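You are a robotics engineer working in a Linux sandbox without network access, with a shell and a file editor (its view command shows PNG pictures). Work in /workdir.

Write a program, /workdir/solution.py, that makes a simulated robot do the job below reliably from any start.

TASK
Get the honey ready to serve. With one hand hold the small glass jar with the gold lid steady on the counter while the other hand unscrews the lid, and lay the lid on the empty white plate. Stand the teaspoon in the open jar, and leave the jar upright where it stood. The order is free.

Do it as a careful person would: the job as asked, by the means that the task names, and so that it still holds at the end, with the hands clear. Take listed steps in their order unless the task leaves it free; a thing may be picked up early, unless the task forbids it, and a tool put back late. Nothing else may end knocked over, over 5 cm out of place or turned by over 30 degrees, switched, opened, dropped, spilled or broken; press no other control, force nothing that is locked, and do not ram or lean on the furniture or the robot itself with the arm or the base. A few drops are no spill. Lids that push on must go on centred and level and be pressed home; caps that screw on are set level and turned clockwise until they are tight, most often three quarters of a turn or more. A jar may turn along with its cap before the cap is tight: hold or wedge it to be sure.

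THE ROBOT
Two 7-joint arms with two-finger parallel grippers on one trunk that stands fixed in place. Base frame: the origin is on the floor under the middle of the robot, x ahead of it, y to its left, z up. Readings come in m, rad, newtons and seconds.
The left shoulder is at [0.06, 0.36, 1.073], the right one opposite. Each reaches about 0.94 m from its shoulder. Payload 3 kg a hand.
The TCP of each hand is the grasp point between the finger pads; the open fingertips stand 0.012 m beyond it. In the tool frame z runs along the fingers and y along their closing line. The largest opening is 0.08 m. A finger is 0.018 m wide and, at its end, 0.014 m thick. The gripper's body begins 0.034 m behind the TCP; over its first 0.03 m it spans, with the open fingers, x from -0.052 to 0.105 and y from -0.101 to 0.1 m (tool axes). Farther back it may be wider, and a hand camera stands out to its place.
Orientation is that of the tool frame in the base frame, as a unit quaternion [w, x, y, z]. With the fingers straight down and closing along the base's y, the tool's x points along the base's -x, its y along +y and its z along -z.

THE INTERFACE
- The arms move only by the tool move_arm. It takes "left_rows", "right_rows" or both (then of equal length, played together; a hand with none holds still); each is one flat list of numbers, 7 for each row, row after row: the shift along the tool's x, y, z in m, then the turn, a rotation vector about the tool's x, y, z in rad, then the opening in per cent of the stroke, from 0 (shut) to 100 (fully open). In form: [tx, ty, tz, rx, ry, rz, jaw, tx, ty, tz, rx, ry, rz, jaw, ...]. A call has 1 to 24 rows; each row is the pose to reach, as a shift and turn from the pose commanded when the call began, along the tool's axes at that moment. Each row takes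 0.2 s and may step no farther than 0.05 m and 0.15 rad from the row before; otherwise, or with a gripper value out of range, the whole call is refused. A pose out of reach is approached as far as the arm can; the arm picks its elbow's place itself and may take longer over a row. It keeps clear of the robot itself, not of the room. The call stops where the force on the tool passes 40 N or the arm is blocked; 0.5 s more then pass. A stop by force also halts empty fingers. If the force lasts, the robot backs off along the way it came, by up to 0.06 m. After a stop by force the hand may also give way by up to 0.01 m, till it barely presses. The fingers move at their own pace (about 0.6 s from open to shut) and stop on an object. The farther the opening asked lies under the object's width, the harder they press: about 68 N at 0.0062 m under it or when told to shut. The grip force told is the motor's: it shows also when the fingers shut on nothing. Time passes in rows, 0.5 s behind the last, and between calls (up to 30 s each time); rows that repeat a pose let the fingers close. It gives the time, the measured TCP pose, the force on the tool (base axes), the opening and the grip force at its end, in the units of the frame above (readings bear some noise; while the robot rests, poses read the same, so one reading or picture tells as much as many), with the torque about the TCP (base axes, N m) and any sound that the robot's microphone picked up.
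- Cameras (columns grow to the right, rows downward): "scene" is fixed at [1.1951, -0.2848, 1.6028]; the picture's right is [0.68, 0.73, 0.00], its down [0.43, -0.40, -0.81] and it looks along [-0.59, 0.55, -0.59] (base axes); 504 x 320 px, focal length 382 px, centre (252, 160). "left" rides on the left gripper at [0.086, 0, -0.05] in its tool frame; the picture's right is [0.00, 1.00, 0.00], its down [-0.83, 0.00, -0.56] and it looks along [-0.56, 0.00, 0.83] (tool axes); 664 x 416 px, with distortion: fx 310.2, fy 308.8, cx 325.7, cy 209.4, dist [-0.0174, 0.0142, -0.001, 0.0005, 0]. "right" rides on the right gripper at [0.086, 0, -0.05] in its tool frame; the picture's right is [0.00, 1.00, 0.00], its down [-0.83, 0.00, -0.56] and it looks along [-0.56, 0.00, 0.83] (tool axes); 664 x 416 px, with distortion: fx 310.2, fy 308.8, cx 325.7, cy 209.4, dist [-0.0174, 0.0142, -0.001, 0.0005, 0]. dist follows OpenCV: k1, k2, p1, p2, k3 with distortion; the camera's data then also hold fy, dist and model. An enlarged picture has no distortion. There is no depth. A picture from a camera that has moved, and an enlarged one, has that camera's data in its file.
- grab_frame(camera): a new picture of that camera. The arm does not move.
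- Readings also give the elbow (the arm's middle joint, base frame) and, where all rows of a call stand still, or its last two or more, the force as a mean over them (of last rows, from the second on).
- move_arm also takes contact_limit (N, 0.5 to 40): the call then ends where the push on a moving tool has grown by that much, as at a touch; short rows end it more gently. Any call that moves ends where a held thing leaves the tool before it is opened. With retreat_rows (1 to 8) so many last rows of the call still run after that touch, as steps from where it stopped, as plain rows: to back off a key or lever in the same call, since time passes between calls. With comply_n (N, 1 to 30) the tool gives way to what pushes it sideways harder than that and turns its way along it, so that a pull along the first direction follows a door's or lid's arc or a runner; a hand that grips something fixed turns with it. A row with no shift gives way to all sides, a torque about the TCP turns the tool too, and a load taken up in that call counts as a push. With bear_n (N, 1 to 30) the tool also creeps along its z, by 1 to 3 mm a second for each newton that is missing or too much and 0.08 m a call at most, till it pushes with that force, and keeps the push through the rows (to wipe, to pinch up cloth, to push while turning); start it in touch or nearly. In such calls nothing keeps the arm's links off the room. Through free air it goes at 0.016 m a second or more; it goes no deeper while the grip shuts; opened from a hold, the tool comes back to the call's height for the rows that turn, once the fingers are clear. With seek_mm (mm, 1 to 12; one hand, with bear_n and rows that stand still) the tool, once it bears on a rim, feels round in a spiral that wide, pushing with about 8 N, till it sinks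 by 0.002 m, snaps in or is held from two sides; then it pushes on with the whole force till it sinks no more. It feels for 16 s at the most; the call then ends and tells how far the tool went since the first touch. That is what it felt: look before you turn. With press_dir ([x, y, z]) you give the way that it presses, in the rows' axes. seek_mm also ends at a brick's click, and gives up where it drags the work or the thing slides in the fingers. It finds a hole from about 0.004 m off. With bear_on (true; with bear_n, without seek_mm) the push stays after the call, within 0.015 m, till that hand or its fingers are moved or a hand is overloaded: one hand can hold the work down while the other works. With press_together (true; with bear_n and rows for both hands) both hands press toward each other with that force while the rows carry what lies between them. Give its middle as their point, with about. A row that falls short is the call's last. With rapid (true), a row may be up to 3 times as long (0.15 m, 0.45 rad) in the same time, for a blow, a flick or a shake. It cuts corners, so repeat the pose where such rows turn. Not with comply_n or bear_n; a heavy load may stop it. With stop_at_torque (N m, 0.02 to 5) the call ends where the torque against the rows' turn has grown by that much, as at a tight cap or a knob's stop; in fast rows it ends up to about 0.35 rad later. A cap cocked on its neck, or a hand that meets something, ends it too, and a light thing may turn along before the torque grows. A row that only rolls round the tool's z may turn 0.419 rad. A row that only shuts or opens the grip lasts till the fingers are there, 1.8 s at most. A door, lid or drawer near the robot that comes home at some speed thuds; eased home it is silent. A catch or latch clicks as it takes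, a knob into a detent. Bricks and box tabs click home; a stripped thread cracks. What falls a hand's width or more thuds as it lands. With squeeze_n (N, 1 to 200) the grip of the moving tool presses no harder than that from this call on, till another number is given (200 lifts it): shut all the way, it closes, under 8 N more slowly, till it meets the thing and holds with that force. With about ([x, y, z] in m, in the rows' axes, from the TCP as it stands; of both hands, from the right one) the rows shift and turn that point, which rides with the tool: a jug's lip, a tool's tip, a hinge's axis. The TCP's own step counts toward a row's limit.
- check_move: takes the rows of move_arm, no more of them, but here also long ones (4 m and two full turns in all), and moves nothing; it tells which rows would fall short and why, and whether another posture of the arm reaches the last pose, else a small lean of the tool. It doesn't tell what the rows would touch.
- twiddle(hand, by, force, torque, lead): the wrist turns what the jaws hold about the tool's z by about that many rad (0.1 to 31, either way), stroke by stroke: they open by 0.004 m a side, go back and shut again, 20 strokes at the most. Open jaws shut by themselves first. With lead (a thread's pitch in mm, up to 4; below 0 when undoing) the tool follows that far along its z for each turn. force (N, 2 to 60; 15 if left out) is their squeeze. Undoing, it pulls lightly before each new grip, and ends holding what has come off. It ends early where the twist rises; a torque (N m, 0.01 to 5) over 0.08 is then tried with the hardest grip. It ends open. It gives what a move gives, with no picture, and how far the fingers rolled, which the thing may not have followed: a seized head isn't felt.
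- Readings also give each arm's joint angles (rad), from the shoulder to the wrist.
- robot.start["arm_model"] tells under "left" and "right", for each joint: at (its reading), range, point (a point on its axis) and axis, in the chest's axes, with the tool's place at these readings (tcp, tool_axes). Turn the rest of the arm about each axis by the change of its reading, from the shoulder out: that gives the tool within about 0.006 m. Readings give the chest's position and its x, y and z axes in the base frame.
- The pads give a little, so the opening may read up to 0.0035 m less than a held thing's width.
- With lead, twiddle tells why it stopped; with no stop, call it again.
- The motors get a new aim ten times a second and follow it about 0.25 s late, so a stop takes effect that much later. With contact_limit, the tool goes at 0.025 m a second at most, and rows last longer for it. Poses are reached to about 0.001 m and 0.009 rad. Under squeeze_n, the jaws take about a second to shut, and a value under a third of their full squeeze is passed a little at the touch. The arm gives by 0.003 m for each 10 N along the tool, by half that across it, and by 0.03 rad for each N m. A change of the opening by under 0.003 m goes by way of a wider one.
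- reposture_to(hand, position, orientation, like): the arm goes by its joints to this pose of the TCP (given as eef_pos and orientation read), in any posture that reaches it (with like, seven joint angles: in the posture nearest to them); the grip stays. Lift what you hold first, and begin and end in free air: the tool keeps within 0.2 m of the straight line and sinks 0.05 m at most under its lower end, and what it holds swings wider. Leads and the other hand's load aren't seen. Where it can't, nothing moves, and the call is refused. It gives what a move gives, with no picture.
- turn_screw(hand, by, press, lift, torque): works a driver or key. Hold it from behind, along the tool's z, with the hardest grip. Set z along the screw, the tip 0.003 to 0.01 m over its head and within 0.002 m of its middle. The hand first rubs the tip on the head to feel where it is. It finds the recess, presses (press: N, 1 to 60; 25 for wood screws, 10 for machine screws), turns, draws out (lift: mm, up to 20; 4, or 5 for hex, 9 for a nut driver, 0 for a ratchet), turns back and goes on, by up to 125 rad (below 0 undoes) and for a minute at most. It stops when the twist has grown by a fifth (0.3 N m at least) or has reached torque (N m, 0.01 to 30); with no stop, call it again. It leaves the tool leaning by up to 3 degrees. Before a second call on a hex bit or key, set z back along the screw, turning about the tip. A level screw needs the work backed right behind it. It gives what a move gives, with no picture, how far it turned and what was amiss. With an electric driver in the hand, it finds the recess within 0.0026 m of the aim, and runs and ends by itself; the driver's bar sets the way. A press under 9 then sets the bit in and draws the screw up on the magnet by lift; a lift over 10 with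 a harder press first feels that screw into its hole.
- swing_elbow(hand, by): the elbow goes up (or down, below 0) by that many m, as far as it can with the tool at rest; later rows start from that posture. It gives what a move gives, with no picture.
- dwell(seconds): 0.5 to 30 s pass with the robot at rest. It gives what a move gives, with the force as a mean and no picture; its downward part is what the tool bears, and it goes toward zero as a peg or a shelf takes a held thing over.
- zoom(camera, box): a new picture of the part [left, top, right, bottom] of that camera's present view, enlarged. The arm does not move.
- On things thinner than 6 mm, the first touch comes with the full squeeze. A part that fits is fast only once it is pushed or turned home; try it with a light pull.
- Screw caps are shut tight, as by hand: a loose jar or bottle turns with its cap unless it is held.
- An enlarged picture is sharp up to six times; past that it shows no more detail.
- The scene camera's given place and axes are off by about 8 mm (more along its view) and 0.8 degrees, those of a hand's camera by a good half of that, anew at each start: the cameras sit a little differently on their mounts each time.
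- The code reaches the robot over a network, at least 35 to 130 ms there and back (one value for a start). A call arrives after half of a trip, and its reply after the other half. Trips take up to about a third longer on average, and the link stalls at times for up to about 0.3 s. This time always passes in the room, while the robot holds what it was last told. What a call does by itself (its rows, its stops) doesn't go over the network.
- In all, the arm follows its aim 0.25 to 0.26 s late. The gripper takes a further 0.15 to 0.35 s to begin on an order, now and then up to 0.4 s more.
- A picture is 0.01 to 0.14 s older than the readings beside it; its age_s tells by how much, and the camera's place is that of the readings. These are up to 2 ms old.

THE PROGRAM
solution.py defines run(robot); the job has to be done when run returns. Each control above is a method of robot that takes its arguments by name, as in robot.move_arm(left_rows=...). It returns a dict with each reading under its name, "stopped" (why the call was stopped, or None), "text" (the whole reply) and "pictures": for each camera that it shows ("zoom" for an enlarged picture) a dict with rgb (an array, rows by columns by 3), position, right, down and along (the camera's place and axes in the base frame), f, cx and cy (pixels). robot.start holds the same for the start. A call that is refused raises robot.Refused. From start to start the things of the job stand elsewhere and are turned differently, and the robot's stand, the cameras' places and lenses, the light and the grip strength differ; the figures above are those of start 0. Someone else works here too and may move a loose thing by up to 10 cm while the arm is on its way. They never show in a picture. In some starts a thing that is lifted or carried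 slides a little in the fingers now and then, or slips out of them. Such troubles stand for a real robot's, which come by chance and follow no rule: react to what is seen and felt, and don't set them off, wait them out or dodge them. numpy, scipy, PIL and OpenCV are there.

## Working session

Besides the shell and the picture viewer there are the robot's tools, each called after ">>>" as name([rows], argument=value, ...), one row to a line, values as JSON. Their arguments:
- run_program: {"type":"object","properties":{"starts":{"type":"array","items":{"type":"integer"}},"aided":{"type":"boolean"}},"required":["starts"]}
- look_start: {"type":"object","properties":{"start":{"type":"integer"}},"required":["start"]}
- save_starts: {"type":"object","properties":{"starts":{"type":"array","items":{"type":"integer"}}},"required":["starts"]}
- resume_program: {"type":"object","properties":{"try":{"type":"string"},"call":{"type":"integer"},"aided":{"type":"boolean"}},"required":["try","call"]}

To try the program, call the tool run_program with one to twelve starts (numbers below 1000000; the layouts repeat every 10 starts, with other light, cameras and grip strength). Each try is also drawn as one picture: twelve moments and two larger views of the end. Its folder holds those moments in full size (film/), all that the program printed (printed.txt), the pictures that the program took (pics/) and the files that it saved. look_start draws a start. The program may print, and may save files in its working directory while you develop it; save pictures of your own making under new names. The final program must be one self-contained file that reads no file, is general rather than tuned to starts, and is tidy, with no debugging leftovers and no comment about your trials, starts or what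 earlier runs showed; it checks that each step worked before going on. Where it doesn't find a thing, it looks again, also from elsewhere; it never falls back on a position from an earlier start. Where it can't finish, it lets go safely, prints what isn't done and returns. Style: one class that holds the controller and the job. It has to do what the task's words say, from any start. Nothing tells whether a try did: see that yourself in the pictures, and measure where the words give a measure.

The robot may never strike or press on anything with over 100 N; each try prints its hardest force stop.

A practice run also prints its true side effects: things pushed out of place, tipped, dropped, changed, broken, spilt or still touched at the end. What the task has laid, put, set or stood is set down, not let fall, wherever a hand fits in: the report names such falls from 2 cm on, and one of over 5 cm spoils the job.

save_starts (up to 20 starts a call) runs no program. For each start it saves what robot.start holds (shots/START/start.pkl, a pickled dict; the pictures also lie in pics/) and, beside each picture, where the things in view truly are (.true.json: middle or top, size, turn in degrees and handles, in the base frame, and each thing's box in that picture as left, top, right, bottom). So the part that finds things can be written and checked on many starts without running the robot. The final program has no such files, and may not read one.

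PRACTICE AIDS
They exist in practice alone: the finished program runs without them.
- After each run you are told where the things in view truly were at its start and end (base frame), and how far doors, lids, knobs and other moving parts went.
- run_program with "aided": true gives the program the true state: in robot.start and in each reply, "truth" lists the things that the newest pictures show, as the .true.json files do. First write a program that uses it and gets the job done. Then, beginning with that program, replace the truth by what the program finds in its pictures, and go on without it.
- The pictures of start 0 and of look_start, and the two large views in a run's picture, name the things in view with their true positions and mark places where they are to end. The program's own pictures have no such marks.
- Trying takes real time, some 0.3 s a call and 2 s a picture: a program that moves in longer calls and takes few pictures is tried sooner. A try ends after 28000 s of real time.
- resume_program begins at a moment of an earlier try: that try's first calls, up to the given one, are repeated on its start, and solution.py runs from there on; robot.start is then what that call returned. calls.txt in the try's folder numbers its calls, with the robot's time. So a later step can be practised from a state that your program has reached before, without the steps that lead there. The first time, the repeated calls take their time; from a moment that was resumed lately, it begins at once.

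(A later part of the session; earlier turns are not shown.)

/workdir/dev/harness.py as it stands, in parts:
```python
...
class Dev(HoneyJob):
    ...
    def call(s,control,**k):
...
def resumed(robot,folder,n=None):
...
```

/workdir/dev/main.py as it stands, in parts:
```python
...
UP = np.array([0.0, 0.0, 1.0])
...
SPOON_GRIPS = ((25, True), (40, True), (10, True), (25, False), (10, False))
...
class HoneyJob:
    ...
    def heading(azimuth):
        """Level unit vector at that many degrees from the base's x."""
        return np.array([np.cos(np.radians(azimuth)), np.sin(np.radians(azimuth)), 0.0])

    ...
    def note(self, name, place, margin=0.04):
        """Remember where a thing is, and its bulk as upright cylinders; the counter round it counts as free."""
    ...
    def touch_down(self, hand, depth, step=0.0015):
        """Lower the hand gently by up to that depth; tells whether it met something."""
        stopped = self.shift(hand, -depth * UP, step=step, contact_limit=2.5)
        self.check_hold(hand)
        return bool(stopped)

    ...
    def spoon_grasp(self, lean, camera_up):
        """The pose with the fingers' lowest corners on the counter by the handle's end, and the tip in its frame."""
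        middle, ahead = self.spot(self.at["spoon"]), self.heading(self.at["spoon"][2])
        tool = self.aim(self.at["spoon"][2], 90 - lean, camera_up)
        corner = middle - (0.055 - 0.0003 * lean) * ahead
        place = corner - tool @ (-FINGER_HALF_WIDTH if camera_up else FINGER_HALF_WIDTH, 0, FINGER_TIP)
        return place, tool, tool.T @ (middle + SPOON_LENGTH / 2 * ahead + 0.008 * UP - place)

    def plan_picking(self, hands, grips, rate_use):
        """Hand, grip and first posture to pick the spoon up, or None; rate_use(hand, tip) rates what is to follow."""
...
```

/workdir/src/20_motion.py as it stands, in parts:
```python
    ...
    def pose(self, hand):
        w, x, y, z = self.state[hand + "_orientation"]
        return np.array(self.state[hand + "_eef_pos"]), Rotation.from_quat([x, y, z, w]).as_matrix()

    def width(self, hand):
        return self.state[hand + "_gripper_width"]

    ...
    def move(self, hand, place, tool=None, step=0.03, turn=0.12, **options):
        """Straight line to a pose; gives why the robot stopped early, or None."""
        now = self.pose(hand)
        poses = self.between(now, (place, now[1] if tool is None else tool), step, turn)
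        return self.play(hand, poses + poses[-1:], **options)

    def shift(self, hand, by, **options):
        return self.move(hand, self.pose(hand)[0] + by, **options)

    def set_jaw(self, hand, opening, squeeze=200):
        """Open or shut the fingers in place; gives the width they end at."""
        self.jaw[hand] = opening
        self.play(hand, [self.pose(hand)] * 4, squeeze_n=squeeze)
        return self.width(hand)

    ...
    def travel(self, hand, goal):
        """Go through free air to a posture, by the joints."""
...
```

View /workdir/dev/m.png

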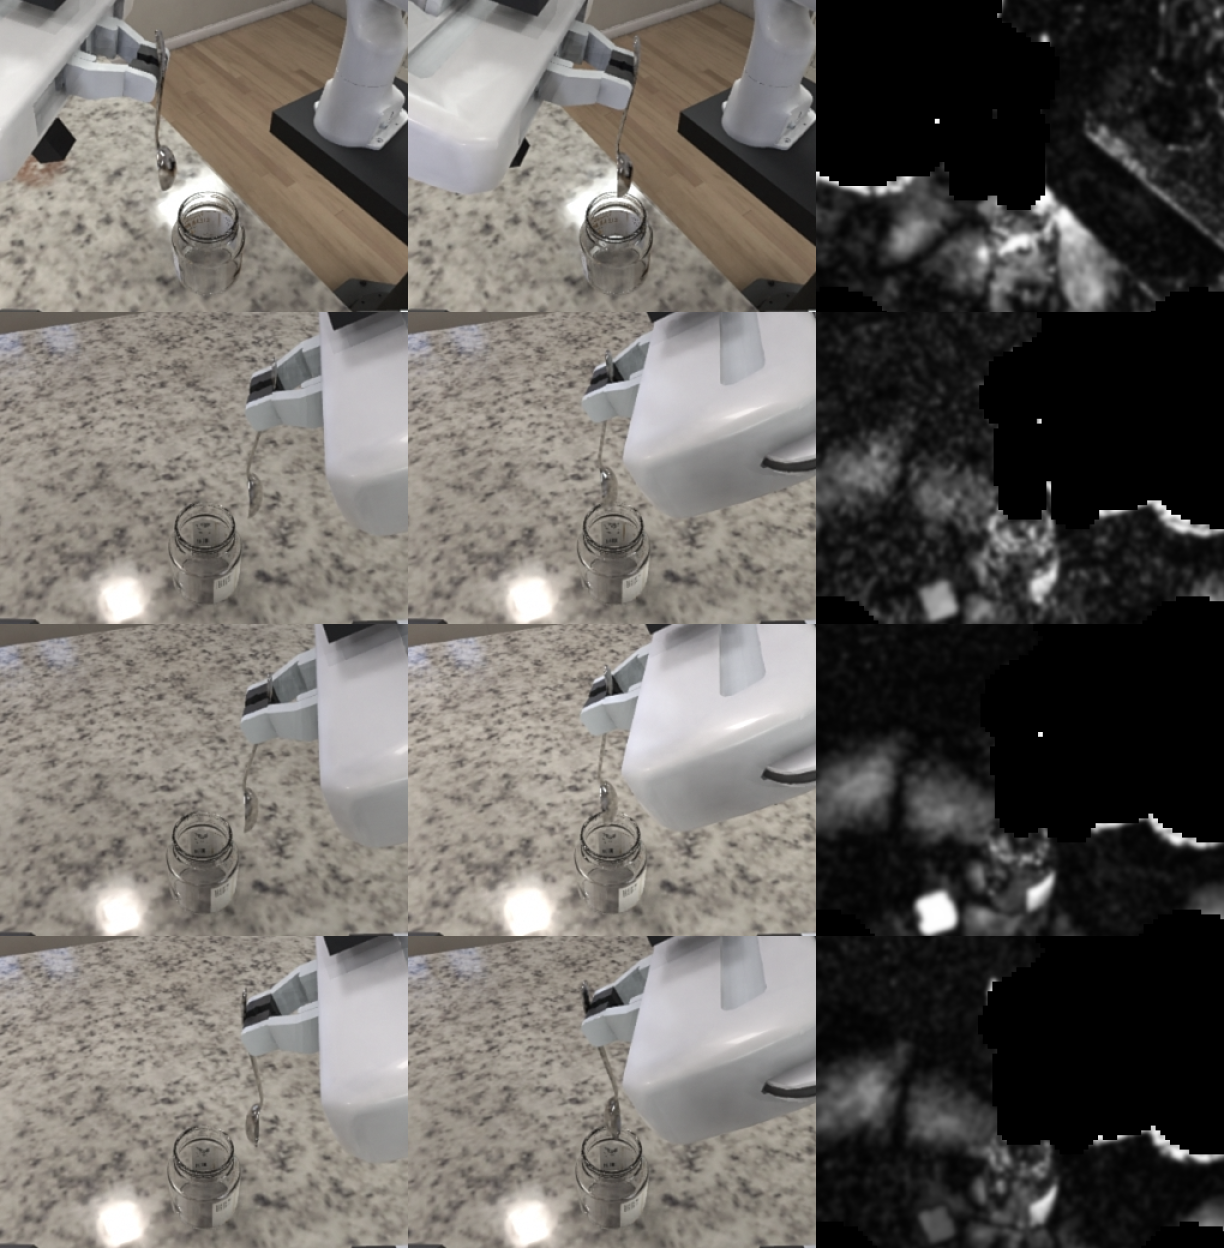

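```bash
cd /workdir && cat > solution.py <<'E'
import sys; sys.path.insert(0,'/workdir/dev')
from harness import *
def run(robot):
    j=resumed(robot,'022_start16',142); h='right'; j.log=lambda *a:None
    j.note('spoon',np.array([0.743,-0.079,0])); h,grip,q=j.plan_picking([h],SPOON_GRIPS[:1],lambda *a:1); j.travel(h,q)
    def rel():
        c,yaw,tilt=j.T['teaspoon']; p,t=j.pose(h); return ((c-p)*1000).round().astype(int).tolist(),int(yaw),tilt,j.width(h)
    for lean,back in ((25,0.055),)*5+((25,0.02),)*6+((25,0),)*5:
        j.call('grab_frame',camera=h)
        c,yaw,tilt=j.T['teaspoon']
        j.note('spoon',np.append(c[:2]+back*j.heading(yaw)[:2],yaw))
        place,tool,_=j.spoon_grasp(lean,True); j.jaw[h]=0.03
        j.move(h,place+0.04*UP,tool); j.move(h,place+0.01*UP,tool); j.touch_down(h,0.018)
        j.set_jaw(h,0,6); j.set_jaw(h,0,60); last=rel(); t0=j.state['t']; print('--',lean,back,'tilt0',tilt,last,j.state[h+'_gripper_force'])
        for k,by in enumerate([(0,0,0.03),(0,0,0.03),(0,0.04,0),(0,-0.04,0),(0,0.04,0),(0,-0.04,0)]):
            r=j.shift(h,np.array(by),step=0.01); now=rel()
            if np.abs(np.array(now[0])-last[0]).max()>1 or abs(now[2]-last[2])>1: print('    %.1f'%(j.state['t']-t0),now); last=now
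            if j.width(h)<0.001: break
        if j.width(h)>0.001: j.move(h,place+0.012*UP)
        j.set_jaw(h,0.03); j.move(h,place+0.1*UP)
E
```

```text
(no output)
```

>>> resume_program(try="022_start16", call=142, aided=true)

```text
start 16: the program ran to its end; ended at 583 s after 197 calls; force stops 1, the hardest at 40 N; side effects: none; picture: runs/023_start16/film.png
truly, at the start (base frame, m): honey jar middle [0.57, -0.165, 0.973], turned -2.0 degrees; side plate middle [0.635, 0.213, 0.935], turned -86.0 degrees; teaspoon middle [0.76, -0.077, 0.932], turned 127.0 degrees; honey jar top [0.57, -0.165, 0.929], turned -2.0 degrees; lid middle [0.57, -0.165, 1.017], turned -2.0 degrees
truly, at the end (base frame, m): honey jar middle [0.567, -0.165, 0.973], turned -2.0 degrees; side plate middle [0.635, 0.213, 0.935], turned -86.0 degrees; teaspoon middle [0.692, -0.075, 0.932], turned -3.0 degrees; honey jar top [0.567, -0.165, 0.929], turned -2.0 degrees; lid middle [0.634, 0.213, 0.938], turned -101.0 degrees
truly, parts that move: middle unit top drawer slides from 0 (shut) to 480 (open) mm: 0 at the start, 0 to 0 on the way, 0 at the end; middle unit second drawer slides from 0 (shut) to 480 (open) mm: 0 at the start, 0 to 0 on the way, 0 at the end
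-- 25 0.055 tilt0 5 ([-10, 0, -8], 2, 16, 0.0043) 68.7
    3.0 ([-10, 1, -8], 1, 12, 0.0043)
-- 25 0.055 tilt0 5 ([-11, 0, -8], 1, 7, 0.0043) 68.1
-- 25 0.055 tilt0 13 ([-11, -1, -8], 0, 5, 0.0046) 67.7
-- 25 0.055 tilt0 5 ([-11, 0, -8], 0, 6, 0.0042) 68.2
-- 25 0.055 tilt0 0 ([-12, 0, -8], -1, 0, 0.0047) 67.8
    2.1 ([-12, 0, -9], -1, 2, 0.005)
-- 25 0.02 tilt0 0 ([24, 0, -8], 0, 5, 0.006) 58.0
    3.2 ([8, 3, -68], -1, 13, 0.0)
-- 25 0.02 tilt0 13 ([24, -1, -8], -2, 1, 0.0054) 64.7
    7.8 ([23, 0, -8], -2, 5, 0.0056)
-- 25 0.02 tilt0 5 ([27, -1, -8], -3, 5, 0.0058) 65.7
    4.1 ([7, -1, -68], 2, 13, 0.0)
-- 25 0.02 tilt0 13 ([25, 1, -8], 1, 1, 0.0059) 64.7
-- 25 0.02 tilt0 0 ([24, 1, -8], 1, 2, 0.0057) 68.4
    1.6 ([23, 0, -8], 1, 5, 0.0056)
    3.4 ([12, 3, -67], 0, 13, 0.0003)
-- 25 0.02 tilt0 13 ([24, -1, -8], -2, 7, 0.0056) 64.5
-- 25 0 tilt0 13 ([44, -4, -14], -3, 13, 0.0) 51.7
    1.6 ([45, -4, -42], -3, 13, 0.0)
-- 25 0 tilt0 13 ([44, -3, -17], -3, 13, 0.0001) 38.9
    1.6 ([43, -3, -46], -3, 13, 0.0001)
-- 25 0 tilt0 13 ([43, -2, -15], -3, 13, 0.0002) 12.4
    1.6 ([42, -2, -46], -3, 13, 0.0002)
-- 25 0 tilt0 13 ([45, -1, -19], -3, 13, 0.0001) 35.2
    1.6 ([43, -3, -48], -3, 13, 0.0001)
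-- 25 0 tilt0 13 ([44, -2, -16], -3, 13, 0.0003) 13.5
    1.6 ([45, -1, -44], -3, 13, 0.0003)
```

```bash
cd /workdir && ls -la . src dev runs 2>/dev/null | head -120 && wc -l src/*.py
```

```text
.:
total 40
drwxr-xr-x  9 agent agent 4096 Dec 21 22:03 .
drwxr-xr-x 22 root  root  4096 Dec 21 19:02 ..
drwxr-xr-x  3 agent agent 4096 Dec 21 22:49 dev
drwxr-xr-x  3 agent agent 4096 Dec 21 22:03 old
drwxr-xr-x  2 agent agent 4096 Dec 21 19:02 pics
drwxr-xr-x 54 agent agent 4096 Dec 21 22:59 runs
drwxr-xr-x 22 agent agent 4096 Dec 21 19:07 shots
-rw-r--r--  1 agent agent 1352 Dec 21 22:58 solution.py
drwxr-xr-x  2 agent agent 4096 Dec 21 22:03 src
drwxr-xr-x  3 agent agent 4096 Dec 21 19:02 start0

dev:
total 114112
drwxr-xr-x 3 agent agent      4096 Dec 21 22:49 .
drwxr-xr-x 9 agent agent      4096 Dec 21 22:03 ..
drwxr-xr-x 2 agent agent      4096 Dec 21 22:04 __pycache__
-rw-r--r-- 1 agent agent     17821 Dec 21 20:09 bare_0.pkl
-rw-r--r-- 1 agent agent     17821 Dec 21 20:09 bare_1.pkl
-rw-r--r-- 1 agent agent     17821 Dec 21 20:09 bare_2.pkl
-rw-r--r-- 1 agent agent     17821 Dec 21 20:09 bare_3.pkl
-rw-r--r-- 1 agent agent     17821 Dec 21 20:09 bare_4.pkl
-rw-r--r-- 1 agent agent     17821 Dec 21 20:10 bare_5.pkl
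-rw-r--r-- 1 agent agent     17821 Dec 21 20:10 bare_6.pkl
-rw-r--r-- 1 agent agent     17821 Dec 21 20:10 bare_7.pkl
-rw-r--r-- 1 agent agent     17821 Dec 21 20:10 bare_8.pkl
-rw-r--r-- 1 agent agent     17821 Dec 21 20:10 bare_9.pkl
-rwxr-xr-x 1 agent agent        52 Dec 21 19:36 build.sh
-rw-r--r-- 1 agent agent       411 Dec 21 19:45 cal_011_0.pkl
-rw-r--r-- 1 agent agent       411 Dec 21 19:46 cal_011_1.pkl
-rw-r--r-- 1 agent agent       411 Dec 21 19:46 cal_011_2.pkl
-rw-r--r-- 1 agent agent       411 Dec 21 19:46 cal_011_3.pkl
-rw-r--r-- 1 agent agent       411 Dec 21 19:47 cal_011_4.pkl
-rw-r--r-- 1 agent agent       411 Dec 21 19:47 cal_011_5.pkl
-rw-r--r-- 1 agent agent       411 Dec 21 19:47 cal_011_6.pkl
-rw-r--r-- 1 agent agent       411 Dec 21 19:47 cal_011_7.pkl
-rw-r--r-- 1 agent agent       411 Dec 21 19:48 cal_011_8.pkl
-rw-r--r-- 1 agent agent       411 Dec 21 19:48 cal_011_9.pkl
-rw-r--r-- 1 agent agent      5406 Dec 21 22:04 harness.py
-rw-r--r-- 1 agent agent      2860 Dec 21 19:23 kin.py
-rw-r--r-- 1 agent agent   1841525 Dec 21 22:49 m.png
-rw-r--r-- 1 agent agent   3118091 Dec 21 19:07 m_left.png
-rw-r--r-- 1 agent agent   3130940 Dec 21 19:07 m_right.png
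-rw-r--r-- 1 agent agent   2690305 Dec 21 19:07 m_scene.png
-rw-r--r-- 1 agent agent     75967 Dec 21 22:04 main.py
-rw-r--r-- 1 agent agent       581 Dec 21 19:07 mont.py
-rw-r--r-- 1 agent agent      2146 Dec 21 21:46 o1.txt
-rw-r--r-- 1 agent agent      1541 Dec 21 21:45 o2.txt
-rw-r--r-- 1 agent agent      1181 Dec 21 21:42 off.py
-rw-r--r-- 1 agent agent      1256 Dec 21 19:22 overlay.py
-rw-r--r-- 1 agent agent      2256 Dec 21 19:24 proto.py
-rw-r--r-- 1 agent agent       280 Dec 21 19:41 showsurvey.py
-rw-r--r-- 1 agent agent 105603369 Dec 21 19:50 spoonfeat.pkl
-rw-r--r-- 1 agent agent      1001 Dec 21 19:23 study1.py
-rw-r--r-- 1 agent agent       440 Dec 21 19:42 t1.py
-rw-r--r-- 1 agent agent       582 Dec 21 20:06 t10.py
-rw-r--r-- 1 agent agent      1357 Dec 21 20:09 t11.py
-rw-r--r-- 1 agent agent       692 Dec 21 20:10 t12.py
-rw-r--r-- 1 agent agent       689 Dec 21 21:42 t13.py
-rw-r--r-- 1 agent agent      1256 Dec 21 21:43 t14.py
-rw-r--r-- 1 agent agent       459 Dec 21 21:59 t15.py
-rw-r--r-- 1 agent agent       743 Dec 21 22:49 t16.py
-rw-r--r-- 1 agent agent       911 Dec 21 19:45 t2.py
-rw-r--r-- 1 agent agent       460 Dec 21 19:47 t3.py
-rw-r--r-- 1 agent agent       574 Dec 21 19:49 t4.py
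-rw-r--r-- 1 agent agent      1925 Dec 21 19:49 t5.py
-rw-r--r-- 1 agent agent      1399 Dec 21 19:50 t6.py
-rw-r--r-- 1 agent agent      1260 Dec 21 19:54 t7.py
-rw-r--r-- 1 agent agent       600 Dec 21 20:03 t8.py
-rw-r--r-- 1 agent agent       578 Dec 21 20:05 t9.py
-rw-r--r-- 1 agent agent      1126 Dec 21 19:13 util.py

runs:
total 216
drwxr-xr-x 54 agent agent 4096 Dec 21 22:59 .
drwxr-xr-x  9 agent agent 4096 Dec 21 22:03 ..
drwxr-xr-x  4 agent agent 4096 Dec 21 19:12 002_start0
drwxr-xr-x  4 agent agent 4096 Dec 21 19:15 003_start0
drwxr-xr-x  4 agent agent 4096 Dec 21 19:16 004_start3
drwxr-xr-x  4 agent agent 4096 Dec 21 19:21 005_start3
drwxr-xr-x  4 agent agent 4096 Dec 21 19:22 006_start3
drwxr-xr-x  4 agent agent 4096 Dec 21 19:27 007_start3
drwxr-xr-x  4 agent agent 4096 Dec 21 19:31 008_start3
drwxr-xr-x  4 agent agent 4096 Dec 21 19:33 009_start4
drwxr-xr-x  4 agent agent 4096 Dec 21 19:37 010_start0
drwxr-xr-x  4 agent agent 4096 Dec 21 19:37 010_start1
drwxr-xr-x  4 agent agent 4096 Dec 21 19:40 011_start0
drwxr-xr-x  4 agent agent 4096 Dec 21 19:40 011_start1
drwxr-xr-x  4 agent agent 4096 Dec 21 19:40 011_start2
drwxr-xr-x  4 agent agent 4096 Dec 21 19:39 011_start3
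drwxr-xr-x  4 agent agent 4096 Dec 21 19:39 011_start4
drwxr-xr-x  4 agent agent 4096 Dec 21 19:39 011_start5
drwxr-xr-x  4 agent agent 4096 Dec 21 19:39 011_start6
drwxr-xr-x  4 agent agent 4096 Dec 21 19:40 011_start7
drwxr-xr-x  4 agent agent 4096 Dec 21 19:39 011_start8
drwxr-xr-x  4 agent agent 4096 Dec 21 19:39 011_start9
drwxr-xr-x  4 agent agent 4096 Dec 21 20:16 012_start3
drwxr-xr-x  4 agent agent 4096 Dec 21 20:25 013_start3
drwxr-xr-x  4 agent agent 4096 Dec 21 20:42 014_start0
drwxr-xr-x  4 agent agent 4096 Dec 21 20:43 014_start1
drwxr-xr-x  4 agent agent 4096 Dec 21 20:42 014_start2
drwxr-xr-x  4 agent agent 4096 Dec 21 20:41 014_start4
drwxr-xr-x  4 agent agent 4096 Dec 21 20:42 014_start5
drwxr-xr-x  4 agent agent 4096 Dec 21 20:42 014_start6
drwxr-xr-x  4 agent agent 4096 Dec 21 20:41 014_start7
drwxr-xr-x  4 agent agent 4096 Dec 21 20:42 014_start8
drwxr-xr-x  4 agent agent 4096 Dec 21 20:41 014_start9
drwxr-xr-x  4 agent agent 4096 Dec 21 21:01 015_start9
drwxr-xr-x  4 agent agent 4096 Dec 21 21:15 016_start10
drwxr-xr-x  4 agent agent 4096 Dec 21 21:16 016_start11
drwxr-xr-x  4 agent agent 4096 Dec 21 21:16 016_start13
drwxr-xr-x  4 agent agent 4096 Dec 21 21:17 016_start14
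drwxr-xr-x  4 agent agent 4096 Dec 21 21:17 016_start15
drwxr-xr-x  4 agent agent 4096 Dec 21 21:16 016_start16
drwxr-xr-x  4 agent agent 4096 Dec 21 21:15 016_start17
drwxr-xr-x  4 agent agent 4096 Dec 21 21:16 016_start18
drwxr-xr-x  4 agent agent 4096 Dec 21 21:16 016_start19
drwxr-xr-x  4 agent agent 4096 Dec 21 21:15 016_start20
drwxr-xr-x  4 agent agent 4096 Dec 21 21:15 016_start23
   77 src/00_head.py
  172 src/10_kin.py
  120 src/20_motion.py
  143 src/30_camera.py
  245 src/35_find.py
  143 src/40_track.py
   98 src/50_handle.py
  197 src/60_jar.py
  113 src/70_spoon.py
    8 src/80_plate.py
   83 src/90_job.py
 1399 total
```

```bash
cd /workdir && cat src/00_head.py src/10_kin.py src/20_motion.py
```

```text
"""Open the honey jar, lay its lid on the plate and stand the teaspoon in the jar."""
import itertools
from types import SimpleNamespace

import cv2
import numpy as np
from scipy.optimize import least_squares
from scipy.spatial.transform import Rotation

HANDS = ("left", "right")
CAMERAS = HANDS + ("scene",)
SIDE = {"left": 1, "right": -1}
OTHER = {"left": "right", "right": "left"}
UP = np.array([0.0, 0.0, 1.0])

# The part of the room that is mapped (least x and y, size in x and y) and a first guess of its height.
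AREA_CORNER, AREA_SIZE = np.array([0.25, -0.75]), np.array([1.1, 1.6])
USUAL_COUNTER, FARTHEST = 0.9, 1.1
MAP_CELL, CLUTTER_HEIGHT = 0.01, 0.12

# Sizes of the things, in m.
JAR_RADIUS, JAR_HEIGHT, JAR_FLOOR, MOUTH_RADIUS = 0.035, 0.096, 0.004, 0.027
LID_RADIUS, LID_HEIGHT, LID_TOP, THREAD_PITCH = 0.030, 0.014, 0.099, 0.004
PLATE_RADIUS, PLATE_HEIGHT, PLATE_WELL = 0.099, 0.020, 0.006
SPOON_LENGTH, SPOON_HEIGHT = 0.140, 0.014
BULK = {"jar": (JAR_RADIUS, LID_TOP), "plate": (PLATE_RADIUS, PLATE_HEIGHT), "lid": (LID_RADIUS, PLATE_HEIGHT),
        "spoon": (0.015, SPOON_HEIGHT)}

# The gripper as balls in the tool frame: x, y, z, radius.
HAND_BALLS = np.array(
    [(0, y, z, 0.025) for y in (-0.078, -0.04, 0, 0.04, 0.078) for z in (-0.06, -0.085)]
    + [(-0.034, 0, -0.055, 0.019), (0.093, 0, -0.067, 0.021), (0.05, 0, -0.09, 0.02),
       (0, -0.058, -0.122, 0.032), (0, 0.09, -0.1, 0.015)])
OPENING = 0.08
FINGER_TIP, FINGER_HALF_WIDTH, FINGER_THICKNESS = 0.012, 0.009, 0.014
CAMERA_AT, CAMERA_DIP = np.array([0.086, 0.0, -0.05]), 34.0

# Poses of the left hand that show the counter, mirrored for the right: x, y, azimuth, pitch, camera up.
TOUR = ((0.62, 0.36, -70, 90, False), (0.55, 0.27, 80, 56, True), (0.78, 0.14, 10, 56, True),
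        (0.52, 0.07, 10, 56, True))
# The jar is held from the side, under its shoulder; the lid slantwise, so that the hands clear each other.
HOLD_PITCH, HOLD_HEIGHT, LID_PITCH, WIDEST_SWING = 8, 0.06, 55, 35
# Where both hands can work best.
WORK_SPOT = (0.58, 0.0)
# Ways to take the spoon's handle: the hand's lean from upright, and whether its camera is over the bowl.
SPOON_GRIPS = ((25, True), (40, True), (10, True), (25, False), (10, False))
SQUEEZE, BACK_OFF, HOVER, CARRY_LIFT = 60, 0.075, 0.16, 0.02
MOST_STEPS, MOST_FAILURES_IN_A_ROW = 70, 4


class Setback(Exception):
    """A step did not work out; it may be tried again after a new look."""


class HoneyJob:
    """Controller, perception and job of the two-armed robot."""

    def __init__(self, robot):
        self.robot = robot
        self.state = dict(robot.start)
        self.rng = np.random.default_rng(0)
        self.chains = {hand: self.read_chain(hand) for hand in HANDS}
        self.jaw = {hand: OPENING for hand in HANDS}
        self.load = {hand: np.zeros((0, 4)) for hand in HANDS}
        self.mounts = {camera: np.zeros(6) for camera in CAMERAS}
        self.counter = USUAL_COUNTER
        self.bare = np.zeros(self.window(None, 0, MAP_CELL).shape[:2], bool)
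        self.room = np.zeros(self.bare.shape)
        self.front = AREA_CORNER[0]
        # Where each thing is (the spoon with its azimuth), its bulk, and which things want a new look near where.
        self.at, self.things, self.unsure = {}, {}, {}
        self.false_spoons = []
        self.held, self.grip_width = dict.fromkeys(HANDS), dict.fromkeys(HANDS)
        self.spoon_in_hand = None
        self.homes = {}
        self.lid_turned = 0
        self.surveyed = self.jar_open = self.lid_set_down = self.spoon_stands = self.inspected = False

    # ------------------------------------------------------------ geometry

    @staticmethod
    def heading(azimuth):
        """Level unit vector at that many degrees from the base's x."""
        return np.array([np.cos(np.radians(azimuth)), np.sin(np.radians(azimuth)), 0.0])

    @staticmethod
    def turn(axis, degrees):
        return Rotation.from_rotvec(np.radians(degrees) * np.asarray(axis, float)).as_matrix()

    @classmethod
    def aim(cls, azimuth, pitch, camera_up=True):
        """Tool axes with the fingers along azimuth, pitched down, and closing level."""
        ahead, pitch = cls.heading(azimuth), np.radians(pitch)
        z = np.cos(pitch) * ahead - np.sin(pitch) * UP
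        x = (np.sin(pitch) * ahead + np.cos(pitch) * UP) * (1 if camera_up else -1)
        return np.column_stack([x, np.cross(z, x), z])

    def spot(self, xy, height=0.0):
        """The point that high over the counter."""
        return np.array([xy[0], xy[1], self.counter + height])

    # ---------------------------------------------------------- kinematics

    def read_chain(self, hand):
        model = self.robot.start["arm_model"][hand]
        chest = np.array(self.robot.start["chest position"])
        chest_axes = np.array(self.robot.start["chest axes"])
        axes = np.array(model["axis"]) @ chest_axes
        axes /= np.linalg.norm(axes, axis=1, keepdims=True)
        low, high = np.array(model["range"]).T
        tool = Rotation.from_matrix((np.array(model["tool_axes"]) @ chest_axes).T).as_matrix()
        return {"at": np.array(model["at"]), "low": low, "high": high, "axes": axes, "tool": tool,
                "points": chest + np.array(model["point"]) @ chest_axes,
                "tcp": chest + np.array(model["tcp"]) @ chest_axes,
                "skew": np.cross(np.eye(3)[None], axes[:, None, :])}

    def forward(self, hand, joints):
        """TCP places, tool axes, joint points and joint axes for rows of joint angles."""
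        chain = self.chains[hand]
        change = np.atleast_2d(joints) - chain["at"]
        count = len(change)
        spin, shift = np.broadcast_to(np.eye(3), (count, 3, 3)), np.zeros((count, 3))
        points, axes = np.empty((count, 7, 3)), np.empty((count, 7, 3))
        for j, (point, axis, skew) in enumerate(zip(chain["points"], chain["axes"], chain["skew"])):
            points[:, j], axes[:, j] = spin @ point + shift, spin @ axis
            angle = change[:, j, None, None]
            spin = spin @ (np.eye(3) + np.sin(angle) * skew + (1 - np.cos(angle)) * (skew @ skew))
            shift = points[:, j] - spin @ point
        return spin @ chain["tcp"] + shift, spin @ chain["tool"], points, axes

    def inverse(self, hand, place, tool, joints, steps):
        """Joint angles near the given ones for these poses, and which of them arrive."""
        chain = self.chains[hand]
        for step in range(steps + 1):
            tcp, now, points, axes = self.forward(hand, joints)
            twist = Rotation.from_matrix(tool @ now.transpose(0, 2, 1)).as_rotvec()
            error = np.hstack([place - tcp, 0.25 * twist])
            if step == steps:
                return joints, np.linalg.norm(error, axis=1) < 0.0015
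            jacobian = np.concatenate([np.cross(axes, tcp[:, None] - points), 0.25 * axes], axis=2)
            normal = jacobian.transpose(0, 2, 1) @ jacobian + 2e-4 * np.eye(6)
            change = (jacobian @ np.linalg.solve(normal, error[..., None]))[..., 0]
            change *= np.minimum(1, 0.4 / (np.abs(change).max(axis=1, keepdims=True) + 1e-9))
            joints = np.clip(joints + change, chain["low"] + 0.03, chain["high"] - 0.03)

    def balls(self, hand, joints, jaw=None):
        """Balls round the arm, and round the hand with its load: (centres, radii) of each."""
        tcp, tool, points, axes = self.forward(hand, joints)
        shoulder, elbow, wrist = points[:, 1], points[:, 3], points[:, 5]
        hinge, inward, fingers = axes[:, 3], -SIDE[hand] * axes[:, 5], tool[:, :, 2]
        back = axes[:, 4] * np.sign(np.sum(axes[:, 4] * (elbow - wrist), axis=1))[:, None]
        arm = [((shoulder + elbow) / 2, 0.07), (elbow + 0.06 * hinge, 0.06), (elbow - 0.06 * hinge, 0.06),
               (wrist + 0.28 * back, 0.06), (wrist + 0.21 * back + 0.02 * inward, 0.06),
               (wrist + 0.14 * back + 0.07 * inward, 0.042), (wrist + 0.07 * back + 0.085 * inward, 0.042),
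               (wrist + 0.08 * inward, 0.054), (wrist + 0.03 * inward, 0.056), (wrist - 0.008 * inward, 0.052),
               (tcp - 0.25 * fingers, 0.047), (tcp - 0.2 * fingers, 0.046), (tcp - 0.145 * fingers, 0.046)]
        half = (self.jaw[hand] if jaw is None else jaw) / 2
        local = np.vstack([HAND_BALLS, self.load[hand]]
                          + [[(0, side * (half + 0.007), 0, 0.011), (0, side * (half + 0.012), -0.022, 0.012)]
                             for side in (-1, 1)])
        return ((np.stack([centre for centre, _ in arm], axis=1), np.array([radius for _, radius in arm])),
                (tcp[:, None] + local[:, :3] @ tool.transpose(0, 2, 1), local[:, 3]))

    def whole_arm(self, hand, joints=None, with_hand=True):
        """Centres and radii of all balls of an arm in one posture."""
        parts = self.balls(hand, self.joints(hand) if joints is None else joints)[:1 + with_hand]
        return np.vstack([centres[0] for centres, _ in parts]), np.concatenate([radii for _, radii in parts])

    @staticmethod
    def gap_to_posts(centres, radii, posts):
        """Least gap of each set of balls to upright cylinders (x, y, radius, top)."""
        if len(posts) == 0:
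            return np.ones(len(centres))
        posts = np.array(posts)
        out = np.linalg.norm(centres[:, :, None, :2] - posts[:, :2], axis=3) - posts[:, 2]
        over = centres[:, :, None, 2] - posts[:, 3]
        return (np.hypot(np.maximum(out, 0), np.maximum(over, 0)) - radii[:, None]).min(axis=(1, 2))

    def room_at(self, points):
        """Level distance of points from the nearest part of the counter that is not known to be free."""
        cells = np.clip(np.rint((points[..., :2] - AREA_CORNER) / MAP_CELL), 0, np.array(self.room.shape[::-1]) - 1)
        return self.room[cells[..., 1].astype(int), cells[..., 0].astype(int)]

    def clearance(self, hand, joints, touching=(), jaw=None, other=None):
        """Least gaps of the arm's links and of the hand to everything that is known.

        The hand may touch what `touching` names. `other` is the other arm's
        posture if not its present one, or False if it will be out of the way.
        """
        gaps = []
        for (centres, radii), skip in zip(self.balls(hand, joints, jaw), ((), touching)):
            posts = [post for name, thing in self.things.items() if name not in skip for post in thing]
            gap = self.gap_to_posts(centres, radii, posts)
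            over_clutter = np.maximum(centres[..., 2] - self.counter - CLUTTER_HEIGHT, 0)
            gap = np.minimum(gap, (np.hypot(self.room_at(centres), over_clutter) - radii).min(axis=1))
            if "counter" not in skip:
                gap = np.minimum(gap, (centres[..., 2] - radii).min(axis=1) - self.counter)
            if other is not False:
                far, far_radii = self.whole_arm(OTHER[hand], other, "hand" not in skip)
                square = (centres ** 2).sum(axis=2)[..., None] + (far ** 2).sum(axis=1) - 2 * centres @ far.T
                gap = np.minimum(gap, (np.sqrt(np.abs(square)) - radii[:, None] - far_radii).min(axis=(1, 2)))
            gaps.append(gap)
        return gaps

    def comfort(self, hand, joints, **setting):
        """1 for a posture with room all round, below 0 for one that must not be taken."""
        chain = self.chains[hand]
        arm_gap, hand_gap = self.clearance(hand, joints, **setting)
        to_limit = np.minimum(joints - chain["low"], chain["high"] - joints).min(axis=1)
        return np.minimum.reduce([(arm_gap - 0.015) / 0.03, (hand_gap - 0.003) / 0.015, (to_limit - 0.08) / 0.2,
                                  (joints[:, 3] - 0.55) / 0.35, np.ones(len(joints))])

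    def rate(self, hand, paths, start=None, seeds=14, **setting):
        """Follow each path (equally many poses) with the arm, from its best posture or from `start`.

        Gives each path's score (below 0 if it can't be followed) and its joint angles at every pose.
        """
        chain = self.chains[hand]
        places = np.array([[place for place, _ in path] for path in paths])
        tools = np.array([[tool for _, tool in path] for path in paths])
        if start is None:
            spread = self.rng.uniform(-1, 1, (seeds, 7)) * [0.9, 0.4, 1.1, 0.5, 2.6, 0.9, 2.6]
            start = np.vstack([self.joints(hand), np.array([0.3, 0.2, 0, 1.8, 0, 1.2, -0.7]) + spread])
        start = np.clip(np.atleast_2d(start), chain["low"], chain["high"])
        which, joints = np.repeat(np.arange(len(paths)), len(start)), np.tile(start, (len(paths), 1))
        least, trail = np.ones(len(which)), np.zeros((len(which), 0, 7))
        for k in range(places.shape[1]):
            if len(which):
                after, arrived = self.inverse(hand, places[which, k], tools[which, k], joints, 12 if k else 36)
                least = np.minimum(least, self.comfort(hand, after, **setting))
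                keep = arrived & (least > 0) & ((k == 0) | (np.abs(after - joints).max(axis=1) < 1.0))
                trail = np.concatenate([trail, after[:, None]], axis=1)[keep]
                which, joints, least = which[keep], after[keep], least[keep]
        scores, postures = np.full(len(paths), -1.0), np.zeros((len(paths), places.shape[1], 7))
        if len(which):
            elbow_high = self.forward(hand, trail[:, 0])[2][:, 3, 2] - chain["points"][1, 2]
            effort = np.abs(trail[:, 0] - self.joints(hand)).sum(axis=1) * (0.08 if self.held[hand] else 0.02)
            liking = least + 0.5 * elbow_high - 0.1 * trail[:, 0, 2] ** 2 - effort
            for n in np.argsort(liking):
                scores[which[n]], postures[which[n]] = 2 + least[n] - effort[n], trail[n]
        return scores, postures

    def choose(self, hand, paths, merit=0.0, **setting):
        """Index and joint angles of the best path, or None."""
        scores, postures = self.rate(hand, paths, **setting)
        if scores.max() <= 0:
            return None
        best = int(np.argmax(np.where(scores > 0, scores + merit, -np.inf)))
        return best, postures[best]

    # -------------------------------------------------------------- motion

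    def call(self, control, **arguments):
        reply = getattr(self.robot, control)(**arguments)
        self.state.update(reply)
        return reply

    def joints(self, hand):
        return np.array(self.state[hand + "_joint angles"])

    def pose(self, hand):
        w, x, y, z = self.state[hand + "_orientation"]
        return np.array(self.state[hand + "_eef_pos"]), Rotation.from_quat([x, y, z, w]).as_matrix()

    def width(self, hand):
        return self.state[hand + "_gripper_width"]

    @staticmethod
    def between(first, last, step=0.04, turn=0.12):
        """Evenly spaced poses after the first up to the last."""
        twist = Rotation.from_matrix(first[1].T @ last[1]).as_rotvec()
        count = int(max(1, np.ceil(np.linalg.norm(last[0] - first[0]) / step), np.ceil(np.linalg.norm(twist) / turn)))
        return [(first[0] + part * (last[0] - first[0]), first[1] @ Rotation.from_rotvec(part * twist).as_matrix())
                for part in np.arange(1, count + 1) / count]

    def play(self, hand, poses, **options):
        """Run through closely spaced poses; gives why the robot stopped early, or None."""
        place, tool = self.pose(hand)
        for first in range(0, len(poses), 24):
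            batch = poses[first:first + 24]
            rows = [float(value) for to, axes in batch
                    for value in (*(tool.T @ (to - place)), *Rotation.from_matrix(tool.T @ axes).as_rotvec(),
                                  100 * self.jaw[hand] / OPENING)]
            stopped = self.call("move_arm", **{hand + "_rows": rows}, **options)["stopped"]
            if stopped:
                return stopped
            place, tool = batch[-1]
        return None

    def move(self, hand, place, tool=None, step=0.03, turn=0.12, **options):
        """Straight line to a pose; gives why the robot stopped early, or None."""
        now = self.pose(hand)
        poses = self.between(now, (place, now[1] if tool is None else tool), step, turn)
        return self.play(hand, poses + poses[-1:], **options)

    def shift(self, hand, by, **options):
        return self.move(hand, self.pose(hand)[0] + by, **options)

    def set_jaw(self, hand, opening, squeeze=200):
        """Open or shut the fingers in place; gives the width they end at."""
        self.jaw[hand] = opening
        self.play(hand, [self.pose(hand)] * 4, squeeze_n=squeeze)
        return self.width(hand)

    def route(self, hand, goal, boldness):
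        """Postures that lead to the goal with room to spare, a load low and over the counter; or None."""
        chain, start = self.chains[hand], self.joints(hand)
        vias = start + self.rng.uniform(0.1, 0.9, (160, 2, 1)).cumsum(axis=1) / 1.5 * (goal - start)
        vias += self.rng.normal(0, boldness, (160, 1, 7)) * self.rng.uniform(0.2, 1, (160, 1, 1))
        vias[:, :, 1] -= self.rng.uniform(0, 0.6, (160, 1))
        vias[0] = [start + (goal - start) / 3, goal - (goal - start) / 3]
        vias = np.clip(vias, chain["low"] + 0.06, chain["high"] - 0.06)
        corners = np.concatenate([np.tile(start, (160, 1, 1)), vias, np.tile(goal, (160, 1, 1))], axis=1)
        legs = np.diff(corners, axis=1)
        samples = corners[:, :-1, None] + np.linspace(0.1, 1, 10)[:, None] * legs[:, :, None]
        from_ends = [np.abs(samples - end).max(axis=3).reshape(160, -1) for end in (start, goal)]
        at_ends = np.minimum(*self.clearance(hand, np.array([start, goal])))
        wanted = np.minimum.reduce([gap - 0.004 + 0.04 * far for gap, far in zip(at_ends, from_ends)]).clip(None, 0.05)
        lengths = np.linalg.norm(legs * [1.5, 1.5, 1.2, 1.2, 0.8, 0.8, 0.4], axis=2).sum(axis=1)
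        if self.held[hand]:
            x, _, z = self.forward(hand, samples.reshape(-1, 7))[0].reshape(160, -1, 3).transpose(2, 0, 1)
            lengths += 10 * z.max(axis=1) + 30 * np.maximum(self.front + 0.08 - x, 0).max(axis=1)
        for group in np.split(np.argsort(lengths), [1, 20, 60]):
            gaps = np.minimum(*self.clearance(hand, samples[group].reshape(-1, 7))).reshape(len(group), -1)
            for n in group[(gaps >= wanted[group]).all(axis=1)]:
                return corners[n, [0, 3]] if n == 0 else corners[n]
        return None

    def travel(self, hand, goal):
        """Go through free air to a posture, by the joints."""
        stride = 0.7
        for boldness in (0.2, 0.4, 0.4, 0.7, 0.7, 1.0):
            corners = self.route(hand, goal, boldness)
            if corners is None:
                continue
            try:
                for first, last in zip(corners, corners[1:]):
                    count = int(np.ceil(np.abs((last - first) * [1, 1, 1, 1, 0.7, 0.7, 0.4]).max() / stride + 1e-6))
                    for joints in np.linspace(first, last, count + 1)[1:]:
                        self.reposture(hand, joints)
                return
            except self.robot.Refused:
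                stride *= 0.6
        raise Setback(f"no free way for the {hand} arm")

    def reposture(self, hand, joints):
        place, tool, _, _ = self.forward(hand, joints)
        x, y, z, w = Rotation.from_matrix(tool[0]).as_quat().tolist()
        reply = self.call("reposture_to", hand=hand, position=place[0].tolist(), orientation=[w, x, y, z],
                          like=joints.tolist())
        self.check_hold(hand)
        if reply["stopped"]:
            raise Setback(f"the {hand} arm was stopped on its way: {reply['stopped']}")

    def go_to_best(self, hand, poses, merit=0.0):
        """Travel to the best of several poses in free air; gives its index."""
        choice = self.choose(hand, [[pose] for pose in poses], merit)
        if choice is None:
            raise Setback(f"the {hand} arm reaches none of the wanted poses")
        self.travel(hand, choice[1][0])
        return choice[0]

    def park(self, hand):
        """Take an arm up and out of the other's way."""
        if self.held[hand] == "jar":
            self.let_go(hand)
        place = self.spot((0.42, 0.42 * SIDE[hand]), 0.34)
        if np.linalg.norm(self.pose(hand)[0] - place) > 0.02:
            self.go_to_best(hand, [(place, self.aim(0, 90, camera_up=False))])
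```

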